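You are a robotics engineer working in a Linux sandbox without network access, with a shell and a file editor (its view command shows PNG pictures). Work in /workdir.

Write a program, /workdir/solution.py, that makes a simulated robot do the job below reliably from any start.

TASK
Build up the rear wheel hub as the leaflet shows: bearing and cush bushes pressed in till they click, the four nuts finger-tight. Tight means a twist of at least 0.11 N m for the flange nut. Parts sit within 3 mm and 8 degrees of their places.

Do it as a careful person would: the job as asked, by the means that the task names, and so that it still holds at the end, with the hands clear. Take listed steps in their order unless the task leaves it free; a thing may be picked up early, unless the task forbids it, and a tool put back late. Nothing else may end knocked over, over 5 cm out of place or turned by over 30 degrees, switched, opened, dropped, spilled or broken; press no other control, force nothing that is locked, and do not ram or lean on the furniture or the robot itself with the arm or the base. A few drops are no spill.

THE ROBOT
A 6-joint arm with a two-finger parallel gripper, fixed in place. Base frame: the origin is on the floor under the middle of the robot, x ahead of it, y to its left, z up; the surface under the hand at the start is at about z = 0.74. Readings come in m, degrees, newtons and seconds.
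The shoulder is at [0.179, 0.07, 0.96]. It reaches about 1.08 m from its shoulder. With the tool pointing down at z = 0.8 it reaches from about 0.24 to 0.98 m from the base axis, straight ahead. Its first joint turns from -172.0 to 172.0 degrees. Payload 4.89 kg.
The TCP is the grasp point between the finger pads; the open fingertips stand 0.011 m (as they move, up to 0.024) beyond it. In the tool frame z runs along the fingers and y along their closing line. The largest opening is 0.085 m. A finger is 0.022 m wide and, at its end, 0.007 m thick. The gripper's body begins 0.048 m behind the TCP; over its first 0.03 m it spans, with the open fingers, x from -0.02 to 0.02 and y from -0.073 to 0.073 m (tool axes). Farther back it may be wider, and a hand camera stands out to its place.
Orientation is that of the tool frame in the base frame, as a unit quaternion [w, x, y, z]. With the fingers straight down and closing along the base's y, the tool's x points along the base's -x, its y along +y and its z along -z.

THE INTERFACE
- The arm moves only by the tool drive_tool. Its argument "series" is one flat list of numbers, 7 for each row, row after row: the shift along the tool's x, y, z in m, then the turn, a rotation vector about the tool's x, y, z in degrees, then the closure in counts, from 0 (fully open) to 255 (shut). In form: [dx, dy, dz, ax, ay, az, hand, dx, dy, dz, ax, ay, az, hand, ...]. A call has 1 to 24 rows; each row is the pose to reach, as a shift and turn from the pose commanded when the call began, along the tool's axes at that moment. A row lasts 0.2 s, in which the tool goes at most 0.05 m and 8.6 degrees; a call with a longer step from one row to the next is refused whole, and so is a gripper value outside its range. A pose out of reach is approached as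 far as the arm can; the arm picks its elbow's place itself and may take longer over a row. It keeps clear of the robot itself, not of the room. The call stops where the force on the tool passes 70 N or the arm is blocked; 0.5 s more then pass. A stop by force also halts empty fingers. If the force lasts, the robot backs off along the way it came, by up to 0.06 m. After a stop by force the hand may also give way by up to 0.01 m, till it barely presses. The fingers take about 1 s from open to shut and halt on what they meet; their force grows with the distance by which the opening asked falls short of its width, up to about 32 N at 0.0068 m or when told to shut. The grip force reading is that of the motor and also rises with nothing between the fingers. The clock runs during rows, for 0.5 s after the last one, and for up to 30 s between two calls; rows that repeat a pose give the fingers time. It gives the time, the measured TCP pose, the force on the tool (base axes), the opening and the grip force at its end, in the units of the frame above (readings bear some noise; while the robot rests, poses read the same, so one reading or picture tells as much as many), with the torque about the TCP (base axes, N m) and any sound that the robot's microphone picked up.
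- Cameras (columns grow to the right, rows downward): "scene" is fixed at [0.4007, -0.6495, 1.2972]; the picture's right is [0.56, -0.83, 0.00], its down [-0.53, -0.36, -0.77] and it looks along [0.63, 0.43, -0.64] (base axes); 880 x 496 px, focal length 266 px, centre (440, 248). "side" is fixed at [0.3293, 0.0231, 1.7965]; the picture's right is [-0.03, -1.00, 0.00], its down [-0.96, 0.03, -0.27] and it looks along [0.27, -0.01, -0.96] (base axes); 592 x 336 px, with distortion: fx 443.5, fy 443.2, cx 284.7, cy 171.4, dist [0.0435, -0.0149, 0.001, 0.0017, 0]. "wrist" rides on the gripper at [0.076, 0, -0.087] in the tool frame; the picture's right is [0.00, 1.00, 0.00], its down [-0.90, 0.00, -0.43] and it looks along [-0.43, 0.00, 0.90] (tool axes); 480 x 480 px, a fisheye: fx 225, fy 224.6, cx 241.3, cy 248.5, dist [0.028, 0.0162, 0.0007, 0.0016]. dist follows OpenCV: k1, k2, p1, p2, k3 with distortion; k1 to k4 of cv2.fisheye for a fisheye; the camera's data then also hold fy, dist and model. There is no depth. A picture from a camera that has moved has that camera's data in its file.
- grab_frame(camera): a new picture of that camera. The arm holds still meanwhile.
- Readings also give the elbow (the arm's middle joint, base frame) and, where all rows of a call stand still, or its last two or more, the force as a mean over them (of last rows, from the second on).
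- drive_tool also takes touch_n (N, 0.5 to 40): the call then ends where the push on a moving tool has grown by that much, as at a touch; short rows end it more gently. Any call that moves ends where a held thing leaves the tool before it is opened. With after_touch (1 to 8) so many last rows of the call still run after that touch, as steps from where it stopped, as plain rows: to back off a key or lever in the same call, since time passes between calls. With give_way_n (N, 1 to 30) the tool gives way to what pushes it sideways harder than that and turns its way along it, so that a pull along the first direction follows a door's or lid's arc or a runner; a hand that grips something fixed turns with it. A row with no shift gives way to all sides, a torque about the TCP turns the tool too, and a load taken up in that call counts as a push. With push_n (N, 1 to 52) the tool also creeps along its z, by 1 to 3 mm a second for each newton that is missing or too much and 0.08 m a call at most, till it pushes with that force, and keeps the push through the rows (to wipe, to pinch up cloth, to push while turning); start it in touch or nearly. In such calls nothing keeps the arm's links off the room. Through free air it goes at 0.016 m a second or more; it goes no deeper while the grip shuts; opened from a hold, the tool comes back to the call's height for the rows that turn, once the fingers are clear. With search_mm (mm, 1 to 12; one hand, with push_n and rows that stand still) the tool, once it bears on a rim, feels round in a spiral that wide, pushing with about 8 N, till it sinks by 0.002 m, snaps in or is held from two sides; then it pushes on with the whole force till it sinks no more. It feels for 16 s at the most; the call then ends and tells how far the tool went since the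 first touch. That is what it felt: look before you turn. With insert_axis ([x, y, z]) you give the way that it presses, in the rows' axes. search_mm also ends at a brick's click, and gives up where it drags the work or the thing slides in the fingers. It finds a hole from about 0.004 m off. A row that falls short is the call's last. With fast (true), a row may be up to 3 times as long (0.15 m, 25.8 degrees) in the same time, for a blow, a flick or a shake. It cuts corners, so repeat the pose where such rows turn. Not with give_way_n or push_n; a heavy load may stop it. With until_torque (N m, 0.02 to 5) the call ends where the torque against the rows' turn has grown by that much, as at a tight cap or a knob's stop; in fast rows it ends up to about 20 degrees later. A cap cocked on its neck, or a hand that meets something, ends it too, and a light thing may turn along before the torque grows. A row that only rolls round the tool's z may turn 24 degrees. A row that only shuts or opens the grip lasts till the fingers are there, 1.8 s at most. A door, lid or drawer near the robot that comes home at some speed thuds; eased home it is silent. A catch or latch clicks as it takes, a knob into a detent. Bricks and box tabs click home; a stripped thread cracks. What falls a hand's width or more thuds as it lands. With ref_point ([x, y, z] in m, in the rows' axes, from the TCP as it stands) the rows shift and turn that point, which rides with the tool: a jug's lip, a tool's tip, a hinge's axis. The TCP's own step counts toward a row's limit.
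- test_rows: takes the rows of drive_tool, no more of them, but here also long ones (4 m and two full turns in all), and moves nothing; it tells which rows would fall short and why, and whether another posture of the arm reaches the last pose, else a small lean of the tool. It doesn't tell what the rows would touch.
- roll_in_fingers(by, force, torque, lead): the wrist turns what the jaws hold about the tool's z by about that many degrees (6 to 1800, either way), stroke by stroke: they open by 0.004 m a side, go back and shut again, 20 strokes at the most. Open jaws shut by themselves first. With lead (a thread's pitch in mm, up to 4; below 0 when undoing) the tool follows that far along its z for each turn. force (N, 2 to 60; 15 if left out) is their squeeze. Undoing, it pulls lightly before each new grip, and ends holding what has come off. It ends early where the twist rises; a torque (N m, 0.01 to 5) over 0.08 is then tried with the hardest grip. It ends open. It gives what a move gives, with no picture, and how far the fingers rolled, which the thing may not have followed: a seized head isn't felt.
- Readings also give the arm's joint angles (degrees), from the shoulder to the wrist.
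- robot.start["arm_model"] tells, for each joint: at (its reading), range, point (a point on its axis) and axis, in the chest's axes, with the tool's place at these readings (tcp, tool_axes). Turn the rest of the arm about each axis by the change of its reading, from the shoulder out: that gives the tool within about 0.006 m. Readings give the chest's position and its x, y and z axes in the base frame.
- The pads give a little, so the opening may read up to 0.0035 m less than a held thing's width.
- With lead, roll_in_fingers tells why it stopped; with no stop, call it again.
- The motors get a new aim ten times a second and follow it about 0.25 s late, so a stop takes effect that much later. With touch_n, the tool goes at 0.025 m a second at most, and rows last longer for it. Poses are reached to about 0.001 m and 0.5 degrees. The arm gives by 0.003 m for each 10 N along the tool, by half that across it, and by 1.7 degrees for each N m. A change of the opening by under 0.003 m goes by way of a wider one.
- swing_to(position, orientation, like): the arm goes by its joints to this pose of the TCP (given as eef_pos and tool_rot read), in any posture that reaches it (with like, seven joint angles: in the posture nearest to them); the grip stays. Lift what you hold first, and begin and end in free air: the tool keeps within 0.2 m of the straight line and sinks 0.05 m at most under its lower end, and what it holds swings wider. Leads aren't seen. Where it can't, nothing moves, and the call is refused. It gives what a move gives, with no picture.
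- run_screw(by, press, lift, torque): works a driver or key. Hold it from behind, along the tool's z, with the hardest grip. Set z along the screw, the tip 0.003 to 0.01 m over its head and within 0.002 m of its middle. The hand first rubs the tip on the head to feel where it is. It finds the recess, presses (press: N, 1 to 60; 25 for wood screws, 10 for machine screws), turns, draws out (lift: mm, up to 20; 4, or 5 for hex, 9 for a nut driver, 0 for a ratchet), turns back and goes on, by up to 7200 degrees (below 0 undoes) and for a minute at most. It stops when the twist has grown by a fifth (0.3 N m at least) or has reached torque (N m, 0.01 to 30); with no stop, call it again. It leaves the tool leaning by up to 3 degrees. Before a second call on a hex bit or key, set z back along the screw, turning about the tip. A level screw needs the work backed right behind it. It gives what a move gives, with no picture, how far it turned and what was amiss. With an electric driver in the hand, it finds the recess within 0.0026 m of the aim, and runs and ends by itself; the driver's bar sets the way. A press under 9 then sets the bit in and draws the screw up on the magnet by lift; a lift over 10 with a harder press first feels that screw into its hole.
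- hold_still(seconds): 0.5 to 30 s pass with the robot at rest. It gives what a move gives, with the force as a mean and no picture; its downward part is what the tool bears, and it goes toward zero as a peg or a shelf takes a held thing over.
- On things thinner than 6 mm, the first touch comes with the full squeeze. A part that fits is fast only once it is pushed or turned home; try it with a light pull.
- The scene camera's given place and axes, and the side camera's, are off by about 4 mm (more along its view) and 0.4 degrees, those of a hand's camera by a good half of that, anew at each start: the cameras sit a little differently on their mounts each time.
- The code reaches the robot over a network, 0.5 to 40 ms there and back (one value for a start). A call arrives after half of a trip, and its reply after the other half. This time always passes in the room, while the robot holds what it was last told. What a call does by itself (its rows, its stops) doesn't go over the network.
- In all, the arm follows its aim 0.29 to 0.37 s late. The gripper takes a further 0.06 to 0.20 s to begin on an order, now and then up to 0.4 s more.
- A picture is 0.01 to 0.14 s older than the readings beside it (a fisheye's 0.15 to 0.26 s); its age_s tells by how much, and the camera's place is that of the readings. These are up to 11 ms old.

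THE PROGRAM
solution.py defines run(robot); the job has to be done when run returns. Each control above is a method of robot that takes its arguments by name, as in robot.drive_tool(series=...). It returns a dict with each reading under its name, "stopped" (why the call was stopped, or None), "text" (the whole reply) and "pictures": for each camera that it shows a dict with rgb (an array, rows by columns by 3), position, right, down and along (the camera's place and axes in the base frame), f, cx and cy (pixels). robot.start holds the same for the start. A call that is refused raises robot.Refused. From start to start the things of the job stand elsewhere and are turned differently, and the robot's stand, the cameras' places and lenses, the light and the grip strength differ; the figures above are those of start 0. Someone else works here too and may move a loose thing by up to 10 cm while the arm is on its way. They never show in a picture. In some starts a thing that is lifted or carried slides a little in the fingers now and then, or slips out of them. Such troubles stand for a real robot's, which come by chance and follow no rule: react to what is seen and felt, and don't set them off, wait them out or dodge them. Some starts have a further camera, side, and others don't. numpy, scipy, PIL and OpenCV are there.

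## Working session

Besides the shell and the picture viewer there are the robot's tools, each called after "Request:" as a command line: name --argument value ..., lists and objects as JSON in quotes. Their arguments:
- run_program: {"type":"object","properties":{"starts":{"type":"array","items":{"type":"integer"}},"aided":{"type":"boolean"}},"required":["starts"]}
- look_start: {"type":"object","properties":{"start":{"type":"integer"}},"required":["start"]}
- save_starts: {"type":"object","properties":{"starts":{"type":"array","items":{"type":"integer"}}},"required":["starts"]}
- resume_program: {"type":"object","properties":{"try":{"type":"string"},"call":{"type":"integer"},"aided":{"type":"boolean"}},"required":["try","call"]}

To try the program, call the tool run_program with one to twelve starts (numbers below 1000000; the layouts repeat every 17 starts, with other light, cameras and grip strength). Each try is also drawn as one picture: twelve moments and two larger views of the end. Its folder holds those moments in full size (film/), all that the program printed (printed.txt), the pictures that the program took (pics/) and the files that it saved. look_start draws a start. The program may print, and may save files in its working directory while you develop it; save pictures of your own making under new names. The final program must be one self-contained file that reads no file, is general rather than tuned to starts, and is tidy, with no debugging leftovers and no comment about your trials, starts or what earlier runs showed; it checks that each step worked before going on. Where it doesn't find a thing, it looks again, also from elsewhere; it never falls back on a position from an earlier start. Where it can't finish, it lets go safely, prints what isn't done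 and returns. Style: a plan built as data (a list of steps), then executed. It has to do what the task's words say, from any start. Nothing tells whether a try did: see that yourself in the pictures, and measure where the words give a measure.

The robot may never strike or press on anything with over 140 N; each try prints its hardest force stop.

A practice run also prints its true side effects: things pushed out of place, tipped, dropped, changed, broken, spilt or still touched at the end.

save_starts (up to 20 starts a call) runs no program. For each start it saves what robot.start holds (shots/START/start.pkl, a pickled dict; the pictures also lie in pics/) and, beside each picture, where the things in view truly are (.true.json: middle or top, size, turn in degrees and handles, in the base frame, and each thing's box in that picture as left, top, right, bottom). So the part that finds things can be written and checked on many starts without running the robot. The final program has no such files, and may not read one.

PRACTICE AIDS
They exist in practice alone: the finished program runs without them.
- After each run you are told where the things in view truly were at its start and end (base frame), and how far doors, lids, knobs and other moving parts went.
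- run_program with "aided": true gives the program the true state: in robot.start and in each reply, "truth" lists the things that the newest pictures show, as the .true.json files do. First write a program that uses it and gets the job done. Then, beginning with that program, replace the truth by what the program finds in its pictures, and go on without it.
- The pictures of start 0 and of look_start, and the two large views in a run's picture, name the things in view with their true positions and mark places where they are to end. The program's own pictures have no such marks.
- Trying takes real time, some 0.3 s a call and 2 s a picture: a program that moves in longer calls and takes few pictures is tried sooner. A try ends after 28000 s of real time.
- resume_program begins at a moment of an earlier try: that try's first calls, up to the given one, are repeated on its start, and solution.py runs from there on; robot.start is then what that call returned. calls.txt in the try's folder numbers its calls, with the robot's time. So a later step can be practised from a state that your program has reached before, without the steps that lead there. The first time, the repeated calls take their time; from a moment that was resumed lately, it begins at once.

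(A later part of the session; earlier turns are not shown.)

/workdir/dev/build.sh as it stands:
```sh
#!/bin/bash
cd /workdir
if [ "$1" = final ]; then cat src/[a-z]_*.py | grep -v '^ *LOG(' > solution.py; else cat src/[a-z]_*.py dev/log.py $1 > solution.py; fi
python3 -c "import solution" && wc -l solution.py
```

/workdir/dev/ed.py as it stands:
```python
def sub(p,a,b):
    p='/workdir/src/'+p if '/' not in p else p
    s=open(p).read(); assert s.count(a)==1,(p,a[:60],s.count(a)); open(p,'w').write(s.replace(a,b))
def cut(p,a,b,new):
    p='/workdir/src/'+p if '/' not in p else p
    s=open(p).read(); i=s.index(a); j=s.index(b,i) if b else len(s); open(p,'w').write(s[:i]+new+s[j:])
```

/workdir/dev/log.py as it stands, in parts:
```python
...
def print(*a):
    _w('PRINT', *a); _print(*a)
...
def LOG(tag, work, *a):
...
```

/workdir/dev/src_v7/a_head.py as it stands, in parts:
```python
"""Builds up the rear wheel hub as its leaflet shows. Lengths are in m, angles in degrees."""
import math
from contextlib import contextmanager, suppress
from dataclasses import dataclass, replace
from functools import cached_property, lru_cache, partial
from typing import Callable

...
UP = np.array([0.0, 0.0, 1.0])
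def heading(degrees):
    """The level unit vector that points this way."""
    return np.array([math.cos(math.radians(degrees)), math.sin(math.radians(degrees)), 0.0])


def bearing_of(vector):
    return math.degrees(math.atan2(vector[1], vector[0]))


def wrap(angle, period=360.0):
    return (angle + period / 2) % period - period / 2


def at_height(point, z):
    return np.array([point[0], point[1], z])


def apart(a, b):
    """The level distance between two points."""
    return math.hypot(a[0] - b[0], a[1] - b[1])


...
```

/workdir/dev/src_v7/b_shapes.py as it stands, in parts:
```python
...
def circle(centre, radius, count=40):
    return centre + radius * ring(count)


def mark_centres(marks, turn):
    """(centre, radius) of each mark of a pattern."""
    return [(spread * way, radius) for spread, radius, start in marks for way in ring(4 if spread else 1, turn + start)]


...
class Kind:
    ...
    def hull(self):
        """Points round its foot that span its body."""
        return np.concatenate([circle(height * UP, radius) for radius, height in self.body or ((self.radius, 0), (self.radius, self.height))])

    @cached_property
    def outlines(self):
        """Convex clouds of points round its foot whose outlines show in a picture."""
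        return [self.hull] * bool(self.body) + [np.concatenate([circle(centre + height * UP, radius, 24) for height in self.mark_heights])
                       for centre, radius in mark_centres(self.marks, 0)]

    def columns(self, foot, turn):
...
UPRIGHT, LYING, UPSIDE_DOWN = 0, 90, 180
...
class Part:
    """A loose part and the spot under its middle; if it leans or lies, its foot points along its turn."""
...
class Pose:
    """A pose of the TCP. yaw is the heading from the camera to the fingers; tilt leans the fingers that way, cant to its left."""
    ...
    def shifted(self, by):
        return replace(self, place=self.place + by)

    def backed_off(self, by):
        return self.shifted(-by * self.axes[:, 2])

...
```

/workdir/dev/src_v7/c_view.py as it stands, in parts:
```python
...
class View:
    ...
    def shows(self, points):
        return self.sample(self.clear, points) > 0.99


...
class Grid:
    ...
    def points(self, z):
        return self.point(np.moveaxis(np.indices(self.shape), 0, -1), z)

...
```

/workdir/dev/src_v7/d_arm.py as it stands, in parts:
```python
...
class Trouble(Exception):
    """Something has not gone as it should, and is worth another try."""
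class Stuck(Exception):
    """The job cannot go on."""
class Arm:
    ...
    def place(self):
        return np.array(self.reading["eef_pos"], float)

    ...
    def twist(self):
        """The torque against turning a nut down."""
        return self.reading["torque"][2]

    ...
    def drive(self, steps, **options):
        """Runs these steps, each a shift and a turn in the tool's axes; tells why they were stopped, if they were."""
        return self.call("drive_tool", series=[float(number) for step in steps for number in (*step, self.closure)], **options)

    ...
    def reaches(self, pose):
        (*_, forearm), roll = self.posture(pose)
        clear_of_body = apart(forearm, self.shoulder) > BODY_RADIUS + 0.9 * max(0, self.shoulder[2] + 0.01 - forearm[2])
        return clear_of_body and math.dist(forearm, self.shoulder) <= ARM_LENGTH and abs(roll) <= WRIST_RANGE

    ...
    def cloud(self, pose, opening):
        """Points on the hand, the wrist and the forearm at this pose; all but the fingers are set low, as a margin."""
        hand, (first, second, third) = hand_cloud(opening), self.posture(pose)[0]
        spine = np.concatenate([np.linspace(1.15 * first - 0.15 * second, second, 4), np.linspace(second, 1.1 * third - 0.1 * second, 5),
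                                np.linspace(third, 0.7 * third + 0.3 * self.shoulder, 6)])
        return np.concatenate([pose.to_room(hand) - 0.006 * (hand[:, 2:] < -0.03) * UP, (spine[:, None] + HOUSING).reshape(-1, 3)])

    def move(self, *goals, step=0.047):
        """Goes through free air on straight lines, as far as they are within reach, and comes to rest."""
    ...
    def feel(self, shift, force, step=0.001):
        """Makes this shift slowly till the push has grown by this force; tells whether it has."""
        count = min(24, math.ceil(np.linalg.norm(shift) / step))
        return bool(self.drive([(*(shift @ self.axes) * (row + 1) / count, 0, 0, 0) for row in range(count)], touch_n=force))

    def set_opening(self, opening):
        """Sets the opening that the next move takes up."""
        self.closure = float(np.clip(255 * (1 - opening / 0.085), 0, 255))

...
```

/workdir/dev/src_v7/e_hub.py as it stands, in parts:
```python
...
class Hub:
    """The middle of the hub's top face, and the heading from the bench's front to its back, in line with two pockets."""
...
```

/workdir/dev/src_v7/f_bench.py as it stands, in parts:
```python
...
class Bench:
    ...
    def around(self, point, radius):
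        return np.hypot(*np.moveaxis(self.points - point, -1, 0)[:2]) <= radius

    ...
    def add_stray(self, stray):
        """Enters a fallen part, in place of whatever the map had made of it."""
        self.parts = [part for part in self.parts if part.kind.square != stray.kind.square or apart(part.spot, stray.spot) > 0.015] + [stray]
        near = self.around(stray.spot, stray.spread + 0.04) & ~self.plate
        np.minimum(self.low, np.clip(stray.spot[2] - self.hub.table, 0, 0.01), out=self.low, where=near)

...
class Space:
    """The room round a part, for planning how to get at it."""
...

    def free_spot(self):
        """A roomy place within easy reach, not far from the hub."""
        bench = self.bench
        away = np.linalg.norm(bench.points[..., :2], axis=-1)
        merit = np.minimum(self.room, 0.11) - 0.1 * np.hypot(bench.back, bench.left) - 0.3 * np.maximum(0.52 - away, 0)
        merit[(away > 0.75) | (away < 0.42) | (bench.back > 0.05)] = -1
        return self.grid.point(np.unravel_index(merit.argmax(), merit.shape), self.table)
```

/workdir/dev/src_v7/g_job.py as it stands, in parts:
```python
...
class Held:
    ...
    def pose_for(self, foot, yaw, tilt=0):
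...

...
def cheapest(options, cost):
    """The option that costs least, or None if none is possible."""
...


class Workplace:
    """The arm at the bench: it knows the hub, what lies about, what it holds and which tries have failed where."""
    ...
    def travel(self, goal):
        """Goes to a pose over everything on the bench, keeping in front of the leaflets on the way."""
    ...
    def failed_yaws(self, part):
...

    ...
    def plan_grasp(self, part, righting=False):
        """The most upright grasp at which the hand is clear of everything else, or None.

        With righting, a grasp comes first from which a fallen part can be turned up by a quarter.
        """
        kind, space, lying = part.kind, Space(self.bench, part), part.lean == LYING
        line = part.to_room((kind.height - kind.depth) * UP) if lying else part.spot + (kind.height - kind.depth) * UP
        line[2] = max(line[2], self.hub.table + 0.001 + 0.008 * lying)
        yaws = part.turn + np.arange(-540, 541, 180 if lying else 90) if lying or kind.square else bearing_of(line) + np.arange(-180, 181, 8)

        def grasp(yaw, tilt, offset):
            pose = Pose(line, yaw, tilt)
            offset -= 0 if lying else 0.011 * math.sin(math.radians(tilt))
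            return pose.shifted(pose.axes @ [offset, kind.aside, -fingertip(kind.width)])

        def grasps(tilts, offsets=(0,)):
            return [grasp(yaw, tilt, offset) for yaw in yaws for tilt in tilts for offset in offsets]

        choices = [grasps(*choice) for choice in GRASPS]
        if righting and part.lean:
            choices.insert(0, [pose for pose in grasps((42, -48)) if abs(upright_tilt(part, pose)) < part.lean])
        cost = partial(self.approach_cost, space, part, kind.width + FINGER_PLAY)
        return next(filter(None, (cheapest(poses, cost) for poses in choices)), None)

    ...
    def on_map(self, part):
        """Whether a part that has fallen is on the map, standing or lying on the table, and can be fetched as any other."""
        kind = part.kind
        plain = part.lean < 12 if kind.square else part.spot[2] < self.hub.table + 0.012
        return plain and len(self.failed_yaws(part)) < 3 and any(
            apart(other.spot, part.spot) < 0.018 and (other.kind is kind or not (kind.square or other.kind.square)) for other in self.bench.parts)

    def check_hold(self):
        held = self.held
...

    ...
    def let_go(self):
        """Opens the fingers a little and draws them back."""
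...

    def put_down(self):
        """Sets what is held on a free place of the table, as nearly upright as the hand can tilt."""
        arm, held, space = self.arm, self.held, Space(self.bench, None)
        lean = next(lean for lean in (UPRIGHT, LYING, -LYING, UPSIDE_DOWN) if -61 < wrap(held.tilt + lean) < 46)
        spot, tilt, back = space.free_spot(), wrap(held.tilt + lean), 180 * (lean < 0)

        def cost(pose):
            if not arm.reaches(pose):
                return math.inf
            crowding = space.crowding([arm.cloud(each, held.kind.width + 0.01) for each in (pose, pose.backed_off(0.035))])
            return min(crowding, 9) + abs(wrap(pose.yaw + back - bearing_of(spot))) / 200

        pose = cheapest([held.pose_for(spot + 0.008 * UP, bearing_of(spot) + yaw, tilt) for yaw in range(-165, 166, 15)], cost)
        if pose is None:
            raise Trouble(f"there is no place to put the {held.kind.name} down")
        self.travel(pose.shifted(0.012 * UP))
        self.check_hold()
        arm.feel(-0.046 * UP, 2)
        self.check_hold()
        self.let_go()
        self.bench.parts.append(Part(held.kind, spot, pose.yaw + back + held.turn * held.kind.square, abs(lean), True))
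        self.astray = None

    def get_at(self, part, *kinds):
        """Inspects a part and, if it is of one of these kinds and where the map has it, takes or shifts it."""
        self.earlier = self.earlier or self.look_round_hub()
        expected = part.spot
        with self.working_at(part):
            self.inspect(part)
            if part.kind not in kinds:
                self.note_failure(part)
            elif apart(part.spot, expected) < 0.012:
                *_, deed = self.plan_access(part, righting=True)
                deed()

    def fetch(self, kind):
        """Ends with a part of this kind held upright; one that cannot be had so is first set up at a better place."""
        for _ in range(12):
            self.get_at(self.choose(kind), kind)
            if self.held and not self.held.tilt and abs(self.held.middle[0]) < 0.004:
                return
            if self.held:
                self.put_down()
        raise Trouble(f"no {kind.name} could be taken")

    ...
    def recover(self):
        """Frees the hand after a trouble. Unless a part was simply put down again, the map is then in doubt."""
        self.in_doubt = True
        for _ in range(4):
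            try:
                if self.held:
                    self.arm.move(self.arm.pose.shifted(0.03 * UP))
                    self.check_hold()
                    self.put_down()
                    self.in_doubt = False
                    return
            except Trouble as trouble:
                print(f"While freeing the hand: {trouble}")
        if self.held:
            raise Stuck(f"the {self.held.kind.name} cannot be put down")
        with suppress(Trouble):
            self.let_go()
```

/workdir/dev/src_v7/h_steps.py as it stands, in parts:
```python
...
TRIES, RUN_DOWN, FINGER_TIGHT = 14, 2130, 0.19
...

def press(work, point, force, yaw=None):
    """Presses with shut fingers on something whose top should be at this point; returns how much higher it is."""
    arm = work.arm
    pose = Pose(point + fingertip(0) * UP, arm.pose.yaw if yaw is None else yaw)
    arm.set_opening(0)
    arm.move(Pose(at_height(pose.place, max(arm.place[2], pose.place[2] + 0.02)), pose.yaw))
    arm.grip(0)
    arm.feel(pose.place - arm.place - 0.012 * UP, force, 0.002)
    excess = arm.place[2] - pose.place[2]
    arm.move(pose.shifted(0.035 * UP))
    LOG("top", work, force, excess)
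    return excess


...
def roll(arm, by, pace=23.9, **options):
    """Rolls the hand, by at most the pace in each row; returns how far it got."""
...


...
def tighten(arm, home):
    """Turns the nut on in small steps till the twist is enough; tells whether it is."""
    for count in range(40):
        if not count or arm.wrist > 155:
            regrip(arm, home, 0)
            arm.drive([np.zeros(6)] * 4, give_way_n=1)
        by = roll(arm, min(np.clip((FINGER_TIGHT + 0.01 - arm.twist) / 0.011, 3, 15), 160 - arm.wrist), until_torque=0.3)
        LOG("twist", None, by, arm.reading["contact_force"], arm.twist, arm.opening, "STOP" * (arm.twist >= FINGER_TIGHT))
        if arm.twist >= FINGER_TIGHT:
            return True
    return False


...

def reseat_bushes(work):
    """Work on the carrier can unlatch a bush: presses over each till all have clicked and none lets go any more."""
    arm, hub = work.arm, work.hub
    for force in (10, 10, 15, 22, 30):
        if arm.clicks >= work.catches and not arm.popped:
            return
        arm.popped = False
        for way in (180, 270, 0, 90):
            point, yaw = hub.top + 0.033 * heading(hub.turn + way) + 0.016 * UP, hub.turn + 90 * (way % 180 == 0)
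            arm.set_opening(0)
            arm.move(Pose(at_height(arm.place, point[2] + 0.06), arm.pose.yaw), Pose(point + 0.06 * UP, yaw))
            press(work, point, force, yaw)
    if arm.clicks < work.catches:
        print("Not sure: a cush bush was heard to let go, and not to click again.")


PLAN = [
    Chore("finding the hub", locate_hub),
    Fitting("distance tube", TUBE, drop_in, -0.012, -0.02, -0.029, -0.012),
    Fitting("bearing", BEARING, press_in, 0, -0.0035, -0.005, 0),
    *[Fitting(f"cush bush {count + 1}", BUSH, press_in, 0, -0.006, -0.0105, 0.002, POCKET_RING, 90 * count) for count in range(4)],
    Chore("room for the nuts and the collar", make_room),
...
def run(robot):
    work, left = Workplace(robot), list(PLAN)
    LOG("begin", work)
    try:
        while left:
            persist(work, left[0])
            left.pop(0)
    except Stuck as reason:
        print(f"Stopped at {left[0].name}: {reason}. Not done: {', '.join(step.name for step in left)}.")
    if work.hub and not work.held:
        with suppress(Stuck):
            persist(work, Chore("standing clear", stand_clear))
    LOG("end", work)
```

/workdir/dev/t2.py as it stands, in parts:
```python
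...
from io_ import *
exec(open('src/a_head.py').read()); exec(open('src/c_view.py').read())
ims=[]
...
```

```bash
cd /workdir; python3 - <<'EOF'
import sys; sys.path[:0]=['dev','.']
from ed import *

sub('a_head.py', '"""Builds up the rear wheel hub as its leaflet shows. Lengths are in m, angles in degrees."""',
'''"""Builds up the rear wheel hub as its leaflet shows. Lengths are in m, angles in degrees.

The wrist camera finds the hub and maps the bench round it. Then the steps of PLAN are carried out in turn: a part is
inspected from close by, taken, lowered in by touch, and checked by the height of its top, its click or its twist.
After a trouble the hand is freed, the bench is mapped anew, and the step is tried again.
"""''')

sub('b_shapes.py', '''        return [self.hull] * bool(self.body) + [np.concatenate([circle(centre + height * UP, radius, 24) for height in self.mark_heights])
                       for centre, radius in mark_centres(self.marks, 0)]
''', '''        marks = [np.concatenate([circle(centre + height * UP, radius, 24) for height in self.mark_heights])
                 for centre, radius in mark_centres(self.marks, 0)]
        return [self.hull] * bool(self.body) + marks
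''')
sub('b_shapes.py', '''        return np.concatenate([circle(height * UP, radius) for radius, height in self.body or ((self.radius, 0), (self.radius, self.height))])
''', '''        circles = self.body or ((self.radius, 0), (self.radius, self.height))
        return np.concatenate([circle(height * UP, radius) for radius, height in circles])
''')
sub('f_bench.py', '''        self.parts = [part for part in self.parts if part.kind.square != stray.kind.square or apart(part.spot, stray.spot) > 0.015] + [stray]
''', '''        self.parts = [part for part in self.parts if part.kind.square != stray.kind.square or apart(part.spot, stray.spot) > 0.015]
        self.parts.append(stray)
''')
cut('f_bench.py', '    def free_spot(self):', None, '''    def free_spots(self):
        """Roomy places within easy reach, not far from the hub; the best first."""
        bench = self.bench
        away = np.linalg.norm(bench.points[..., :2], axis=-1)
        merit = np.minimum(self.room, 0.11) - 0.1 * np.hypot(bench.back, bench.left) - 0.3 * np.maximum(0.52 - away, 0)
        merit[(away > 0.75) | (away < 0.42) | (bench.back > 0.05)] = -1
        for _ in range(6):
            spot = self.grid.point(np.unravel_index(merit.argmax(), merit.shape), self.table)
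            merit[bench.around(spot, 0.08)] = -1
            yield spot
''')
sub('g_job.py', '''        yaws = part.turn + np.arange(-540, 541, 180 if lying else 90) if lying or kind.square else bearing_of(line) + np.arange(-180, 181, 8)
''', '''        if lying or kind.square:
            yaws = part.turn + np.arange(-540, 541, 180 if lying else 90)
        else:
            yaws = bearing_of(line) + np.arange(-180, 181, 8)
''')
sub('g_job.py', '''        return plain and len(self.failed_yaws(part)) < 3 and any(
            apart(other.spot, part.spot) < 0.018 and (other.kind is kind or not (kind.square or other.kind.square)) for other in self.bench.parts)
''', '''        alike = [other for other in self.bench.parts if other.kind is kind or not (kind.square or other.kind.square)]
        return plain and len(self.failed_yaws(part)) < 3 and any(apart(other.spot, part.spot) < 0.018 for other in alike)
''')
cut('g_job.py', '    def put_down(self):', '    def get_at(self', '''    def plan_put_down(self):
        """A pose that brings what is held over a free place, as nearly upright as the hand can tilt, and how it will stand."""
        arm, held, space = self.arm, self.held, Space(self.bench, None)
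        lean = next(lean for lean in (UPRIGHT, LYING, -LYING, UPSIDE_DOWN) if -61 < wrap(held.tilt + lean) < 46)
        tilt, back = wrap(held.tilt + lean), 180 * (lean < 0)

        def cost(pose):
            if not arm.reaches(pose):
                return math.inf
            crowding = space.crowding([arm.cloud(each, held.kind.width + 0.01) for each in (pose, pose.backed_off(0.035))])
            return min(crowding, 9) + abs(wrap(pose.yaw + back - bearing_of(spot))) / 200

        for spot in space.free_spots():
            pose = cheapest([held.pose_for(spot + 0.008 * UP, bearing_of(spot) + yaw, tilt) for yaw in range(-165, 166, 15)], cost)
            if pose:
                return pose, Part(held.kind, spot, pose.yaw + back + held.turn * held.kind.square, abs(lean), True)
        raise Trouble(f"there is no place to put the {held.kind.name} down")

    def put_down(self):
        pose, part = self.plan_put_down()
        self.travel(pose.shifted(0.012 * UP))
        self.check_hold()
        self.arm.feel(-0.046 * UP, 2)
        self.check_hold()
        self.let_go()
        self.bench.parts.append(part)
        self.astray = None

''')
cut('g_job.py', '''        if self.held:
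            raise Stuck(f"the {self.held''', None, '''        with suppress(Trouble):
            if self.held:
                self.arm.feel(-0.3 * UP, 3)
            self.let_go()
''')

sub('h_steps.py', '''def press(work, point, force, yaw=None):
    """Presses with shut fingers on something whose top should be at this point; returns how much higher it is."""
''', '''def press(work, point, force, yaw=None, rub=0.0):
    """Presses with shut fingers on something whose top should be at this point; returns how much higher it is."""
''')
sub('h_steps.py', '''    excess = arm.place[2] - pose.place[2]
''', '''    excess = arm.place[2] - pose.place[2]
    if rub:
        arm.drive([(rub * share, 0, 0, 0, 0, 0) for share in (0.5, 1, 1, 0, -1, -1, 0)])
''')
cut('h_steps.py', 'def reseat_bushes(work):', 'PLAN = [', '''def reseat_bushes(work):
    """Work on the carrier can unlatch a bush: presses over each till all have clicked and none lets go any more."""
    arm, hub = work.arm, work.hub
    for force, rub in ((10, 0), (10, 0), (20, 0), (15, 0.0012), (10, 0), (25, 0.002), (10, 0), (30, 0)):
        if arm.clicks >= work.catches and not arm.popped:
            return
        arm.popped = False
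        for way in (180, 270, 0, 90):
            point, yaw = hub.top + 0.033 * heading(hub.turn + way) + 0.016 * UP, hub.turn + 90 * (way % 180 == 0)
            arm.set_opening(0)
            arm.move(Pose(at_height(arm.place, point[2] + 0.06), arm.pose.yaw), Pose(point + 0.06 * UP, yaw))
            press(work, point, force, yaw, rub)
    if arm.clicks < work.catches:
        print("Not sure: a cush bush was heard to let go, and not to click again.")
        work.catches = arm.clicks


''')
sub('h_steps.py', '''        by = roll(arm, min(np.clip((FINGER_TIGHT + 0.01 - arm.twist) / 0.011, 3, 15), 160 - arm.wrist), until_torque=0.3)
        LOG("twist", None, by, arm''', '''        roll(arm, min(np.clip((FINGER_TIGHT + 0.01 - arm.twist) / 0.011, 3, 15), 160 - arm.wrist), until_torque=0.3)
        LOG("twist", None, arm.wrist, arm''')
sub('h_steps.py', '''    if work.hub and not work.held:
''', '''        if work.held or work.arm.opening < 0.02:
            work.recover()
    if work.hub:
''') if False else None
EOF
grep -n "free_spot\b" src/*.py dev/*.py; sed -n '/def recover/,$p' src/g_job.py; sed -n '/^def persist/,$p' src/h_steps.py
```

```text
dev/x4.py:25:Space.free_spot = lambda self, f=Space.free_spot: (setattr(self, "room", self.room * ~self.bench.around(np.zeros(3), 0.58)), f(self))[1]
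    def recover(self):
        """Frees the hand after a trouble. Unless a part was simply put down again, the map is then in doubt."""
        self.in_doubt = True
        for _ in range(4):
            try:
                if self.held:
                    self.arm.move(self.arm.pose.shifted(0.03 * UP))
                    self.check_hold()
                    self.put_down()
                    self.in_doubt = False
                    return
            except Trouble as trouble:
                print(f"While freeing the hand: {trouble}")
        with suppress(Trouble):
            if self.held:
                self.arm.feel(-0.3 * UP, 3)
            self.let_go()
def persist(work, step):
    """Carries a step out, with fresh tries after troubles and after pictures that make no sense."""
    work.begin_step()
    for _ in range(TRIES):
        try:
            return step.carry_out(work)
        except (Trouble, ValueError, cv2.error) as trouble:
            print(f"{step.name}: {trouble}")
            LOG("trouble", work)
            work.recover()
    raise Stuck("too many tries have failed")


def run(robot):
    work, left = Workplace(robot), list(PLAN)
    LOG("begin", work)
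    try:
        while left:
            persist(work, left[0])
            left.pop(0)
    except Stuck as reason:
        print(f"Stopped at {left[0].name}: {reason}. Not done: {', '.join(step.name for step in left)}.")
    if work.hub and not work.held:
        with suppress(Stuck):
            persist(work, Chore("standing clear", stand_clear))
    LOG("end", work)
```

```bash
cd /workdir; python3 - <<'EOF'
import sys; sys.path[:0]=['dev','.']
from ed import *
sub('g_job.py', '''        with suppress(Trouble):
            if self.held:
                self.arm.feel(-0.3 * UP, 3)
            self.let_go()
''', '''        if self.held:
            with suppress(Trouble):
                self.arm.feel(-0.3 * UP, 3)
        with suppress(Trouble):
            self.let_go()
''')
sub('h_steps.py', "    if work.hub and not work.held:\n", "    if work.hub:\n")
EOF
cat > dev/x10.py <<'EOF'

def run(robot):
    robot.start.setdefault('arm_model', {'point': [[0.06, 0, 0]]})
    work = Workplace(robot); arm = work.arm
    work.hub = hub = Hub(np.array([0.8098, 0.0303, 0.828]), -0.04)
    arm.clicks, work.catches = 5, 6
    reseat_bushes(work)
    print('clicks', arm.clicks)
EOF
dev/build.sh dev/x10.py
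```

```text
1765 solution.py
```

Request:
resume_program --try "048_start114" --call 608 --aided true

```text
start 114: the program ran to its end; ended at 1532 s after 168 calls; force stops 0; side effects: none; picture: runs/057_start114/film.png
truly, at the start (base frame, m): distance tube middle [0.632, -0.072, 0.762], turned 117.0 degrees; sprocket carrier middle [0.847, -0.154, 0.761], turned 89.0 degrees; bright drive sprocket middle [0.701, 0.246, 0.757], turned -110.0 degrees; axle collar middle [0.938, 0.116, 0.75], turned -8.0 degrees; wheel bearing middle [0.912, -0.315, 0.746], turned 155.0 degrees; cush bush middle [0.842, -0.248, 0.752], turned 17.0 degrees; cush bush middle [0.758, -0.141, 0.752], turned -34.0 degrees; cush bush middle [0.73, -0.316, 0.752], turned 12.0 degrees; cush bush middle [0.762, -0.251, 0.752], turned 79.0 degrees; flange nut middle [0.948, 0.069, 0.746], turned -104.0 degrees; flange nut middle [0.94, 0.031, 0.746], turned 133.0 degrees; flange nut middle [0.872, 0.336, 0.746], turned 89.0 degrees; flange nut middle [0.65, 0.076, 0.746], turned 120.0 degrees; sprocket board middle [0.701, 0.246, 0.747], turned -110.0 degrees
truly, at the end (base frame, m): sprocket carrier middle [0.81, 0.03, 0.833], turned 90.0 degrees; bright drive sprocket middle [0.811, 0.03, 0.841], turned 179.0 degrees; axle collar middle [0.938, 0.116, 0.75], turned -8.0 degrees; flange nut middle [0.78, 0.0, 0.85], turned -107.0 degrees; flange nut middle [0.841, 0.06, 0.85], turned 18.0 degrees; flange nut middle [0.841, -0.001, 0.85], turned 103.0 degrees; flange nut middle [0.78, 0.06, 0.85], turned 19.0 degrees; sprocket board middle [0.701, 0.246, 0.747], turned -110.0 degrees; hub leaflet middle [1.087, -0.035, 0.873], turned -87.0 degrees
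Not sure: a cush bush was heard to let go, and not to click again.
clicks 5
```

```bash
cd /workdir; cut -c1-130 runs/057_start114/log.txt
```

```text
 1154 #5 top 10 N excess 0.0667 clicks 5
 1166 #10 top 10 N excess -0.0333 clicks 5
 1177 #15 top 10 N excess 0.17 clicks 5
 1188 #20 top 10 N excess -0.13 clicks 5
 1200 #25 top 10 N excess 0.0667 clicks 5
 1211 #30 top 10 N excess 0.0667 clicks 5
 1222 #35 top 10 N excess 0.0667 clicks 5
 1234 #40 top 10 N excess 0.0667 clicks 5
 1246 #45 top 20 N excess 0.17 clicks 5
 1258 #50 top 20 N excess 0.0667 clicks 5
 1270 #55 top 20 N excess 0.0667 clicks 5
 1282 #60 top 20 N excess -0.13 clicks 5
 1295 #66 top 15 N excess -0.0333 clicks 5
 1309 #72 top 15 N excess 0.17 clicks 5
 1323 #78 top 15 N excess -0.0333 clicks 5
 1337 #84 top 15 N excess -0.0333 clicks 5
 1348 #89 top 10 N excess -0.0333 clicks 5
 1360 #94 top 10 N excess 0.27 clicks 5
 1371 #99 top 10 N excess 0.0667 clicks 5
 1382 #104 top 10 N excess 0.0667 clicks 5
 1397 #110 top 25 N excess 0.0667 clicks 5
      heard pop, pop at 1409.4
 1410 #116 top 25 N excess -0.13 clicks 3
      heard snap at 1421.3
 1424 #122 top 25 N excess -0.0333 clicks 4
 1438 #128 top 25 N excess 0.0667 clicks 4
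      heard snap at 1448.6
 1450 #133 top 10 N excess 0.0667 clicks 5
 1461 #138 top 10 N excess 0.0667 clicks 5
 1472 #143 top 10 N excess 0.0667 clicks 5
 1484 #148 top 10 N excess 0.17 clicks 5
 1496 #153 top 30 N excess -0.13 clicks 5
 1508 #158 top 30 N excess 0.0667 clicks 5
 1520 #163 top 30 N excess -0.0333 clicks 5
 1532 #168 top 30 N excess -0.13 clicks 5
PRINT Not sure: a cush bush was heard to let go, and not to click again.
PRINT clicks 5
```

```bash
cd /workdir; dev/build.sh
```

```text
1757 solution.py
```

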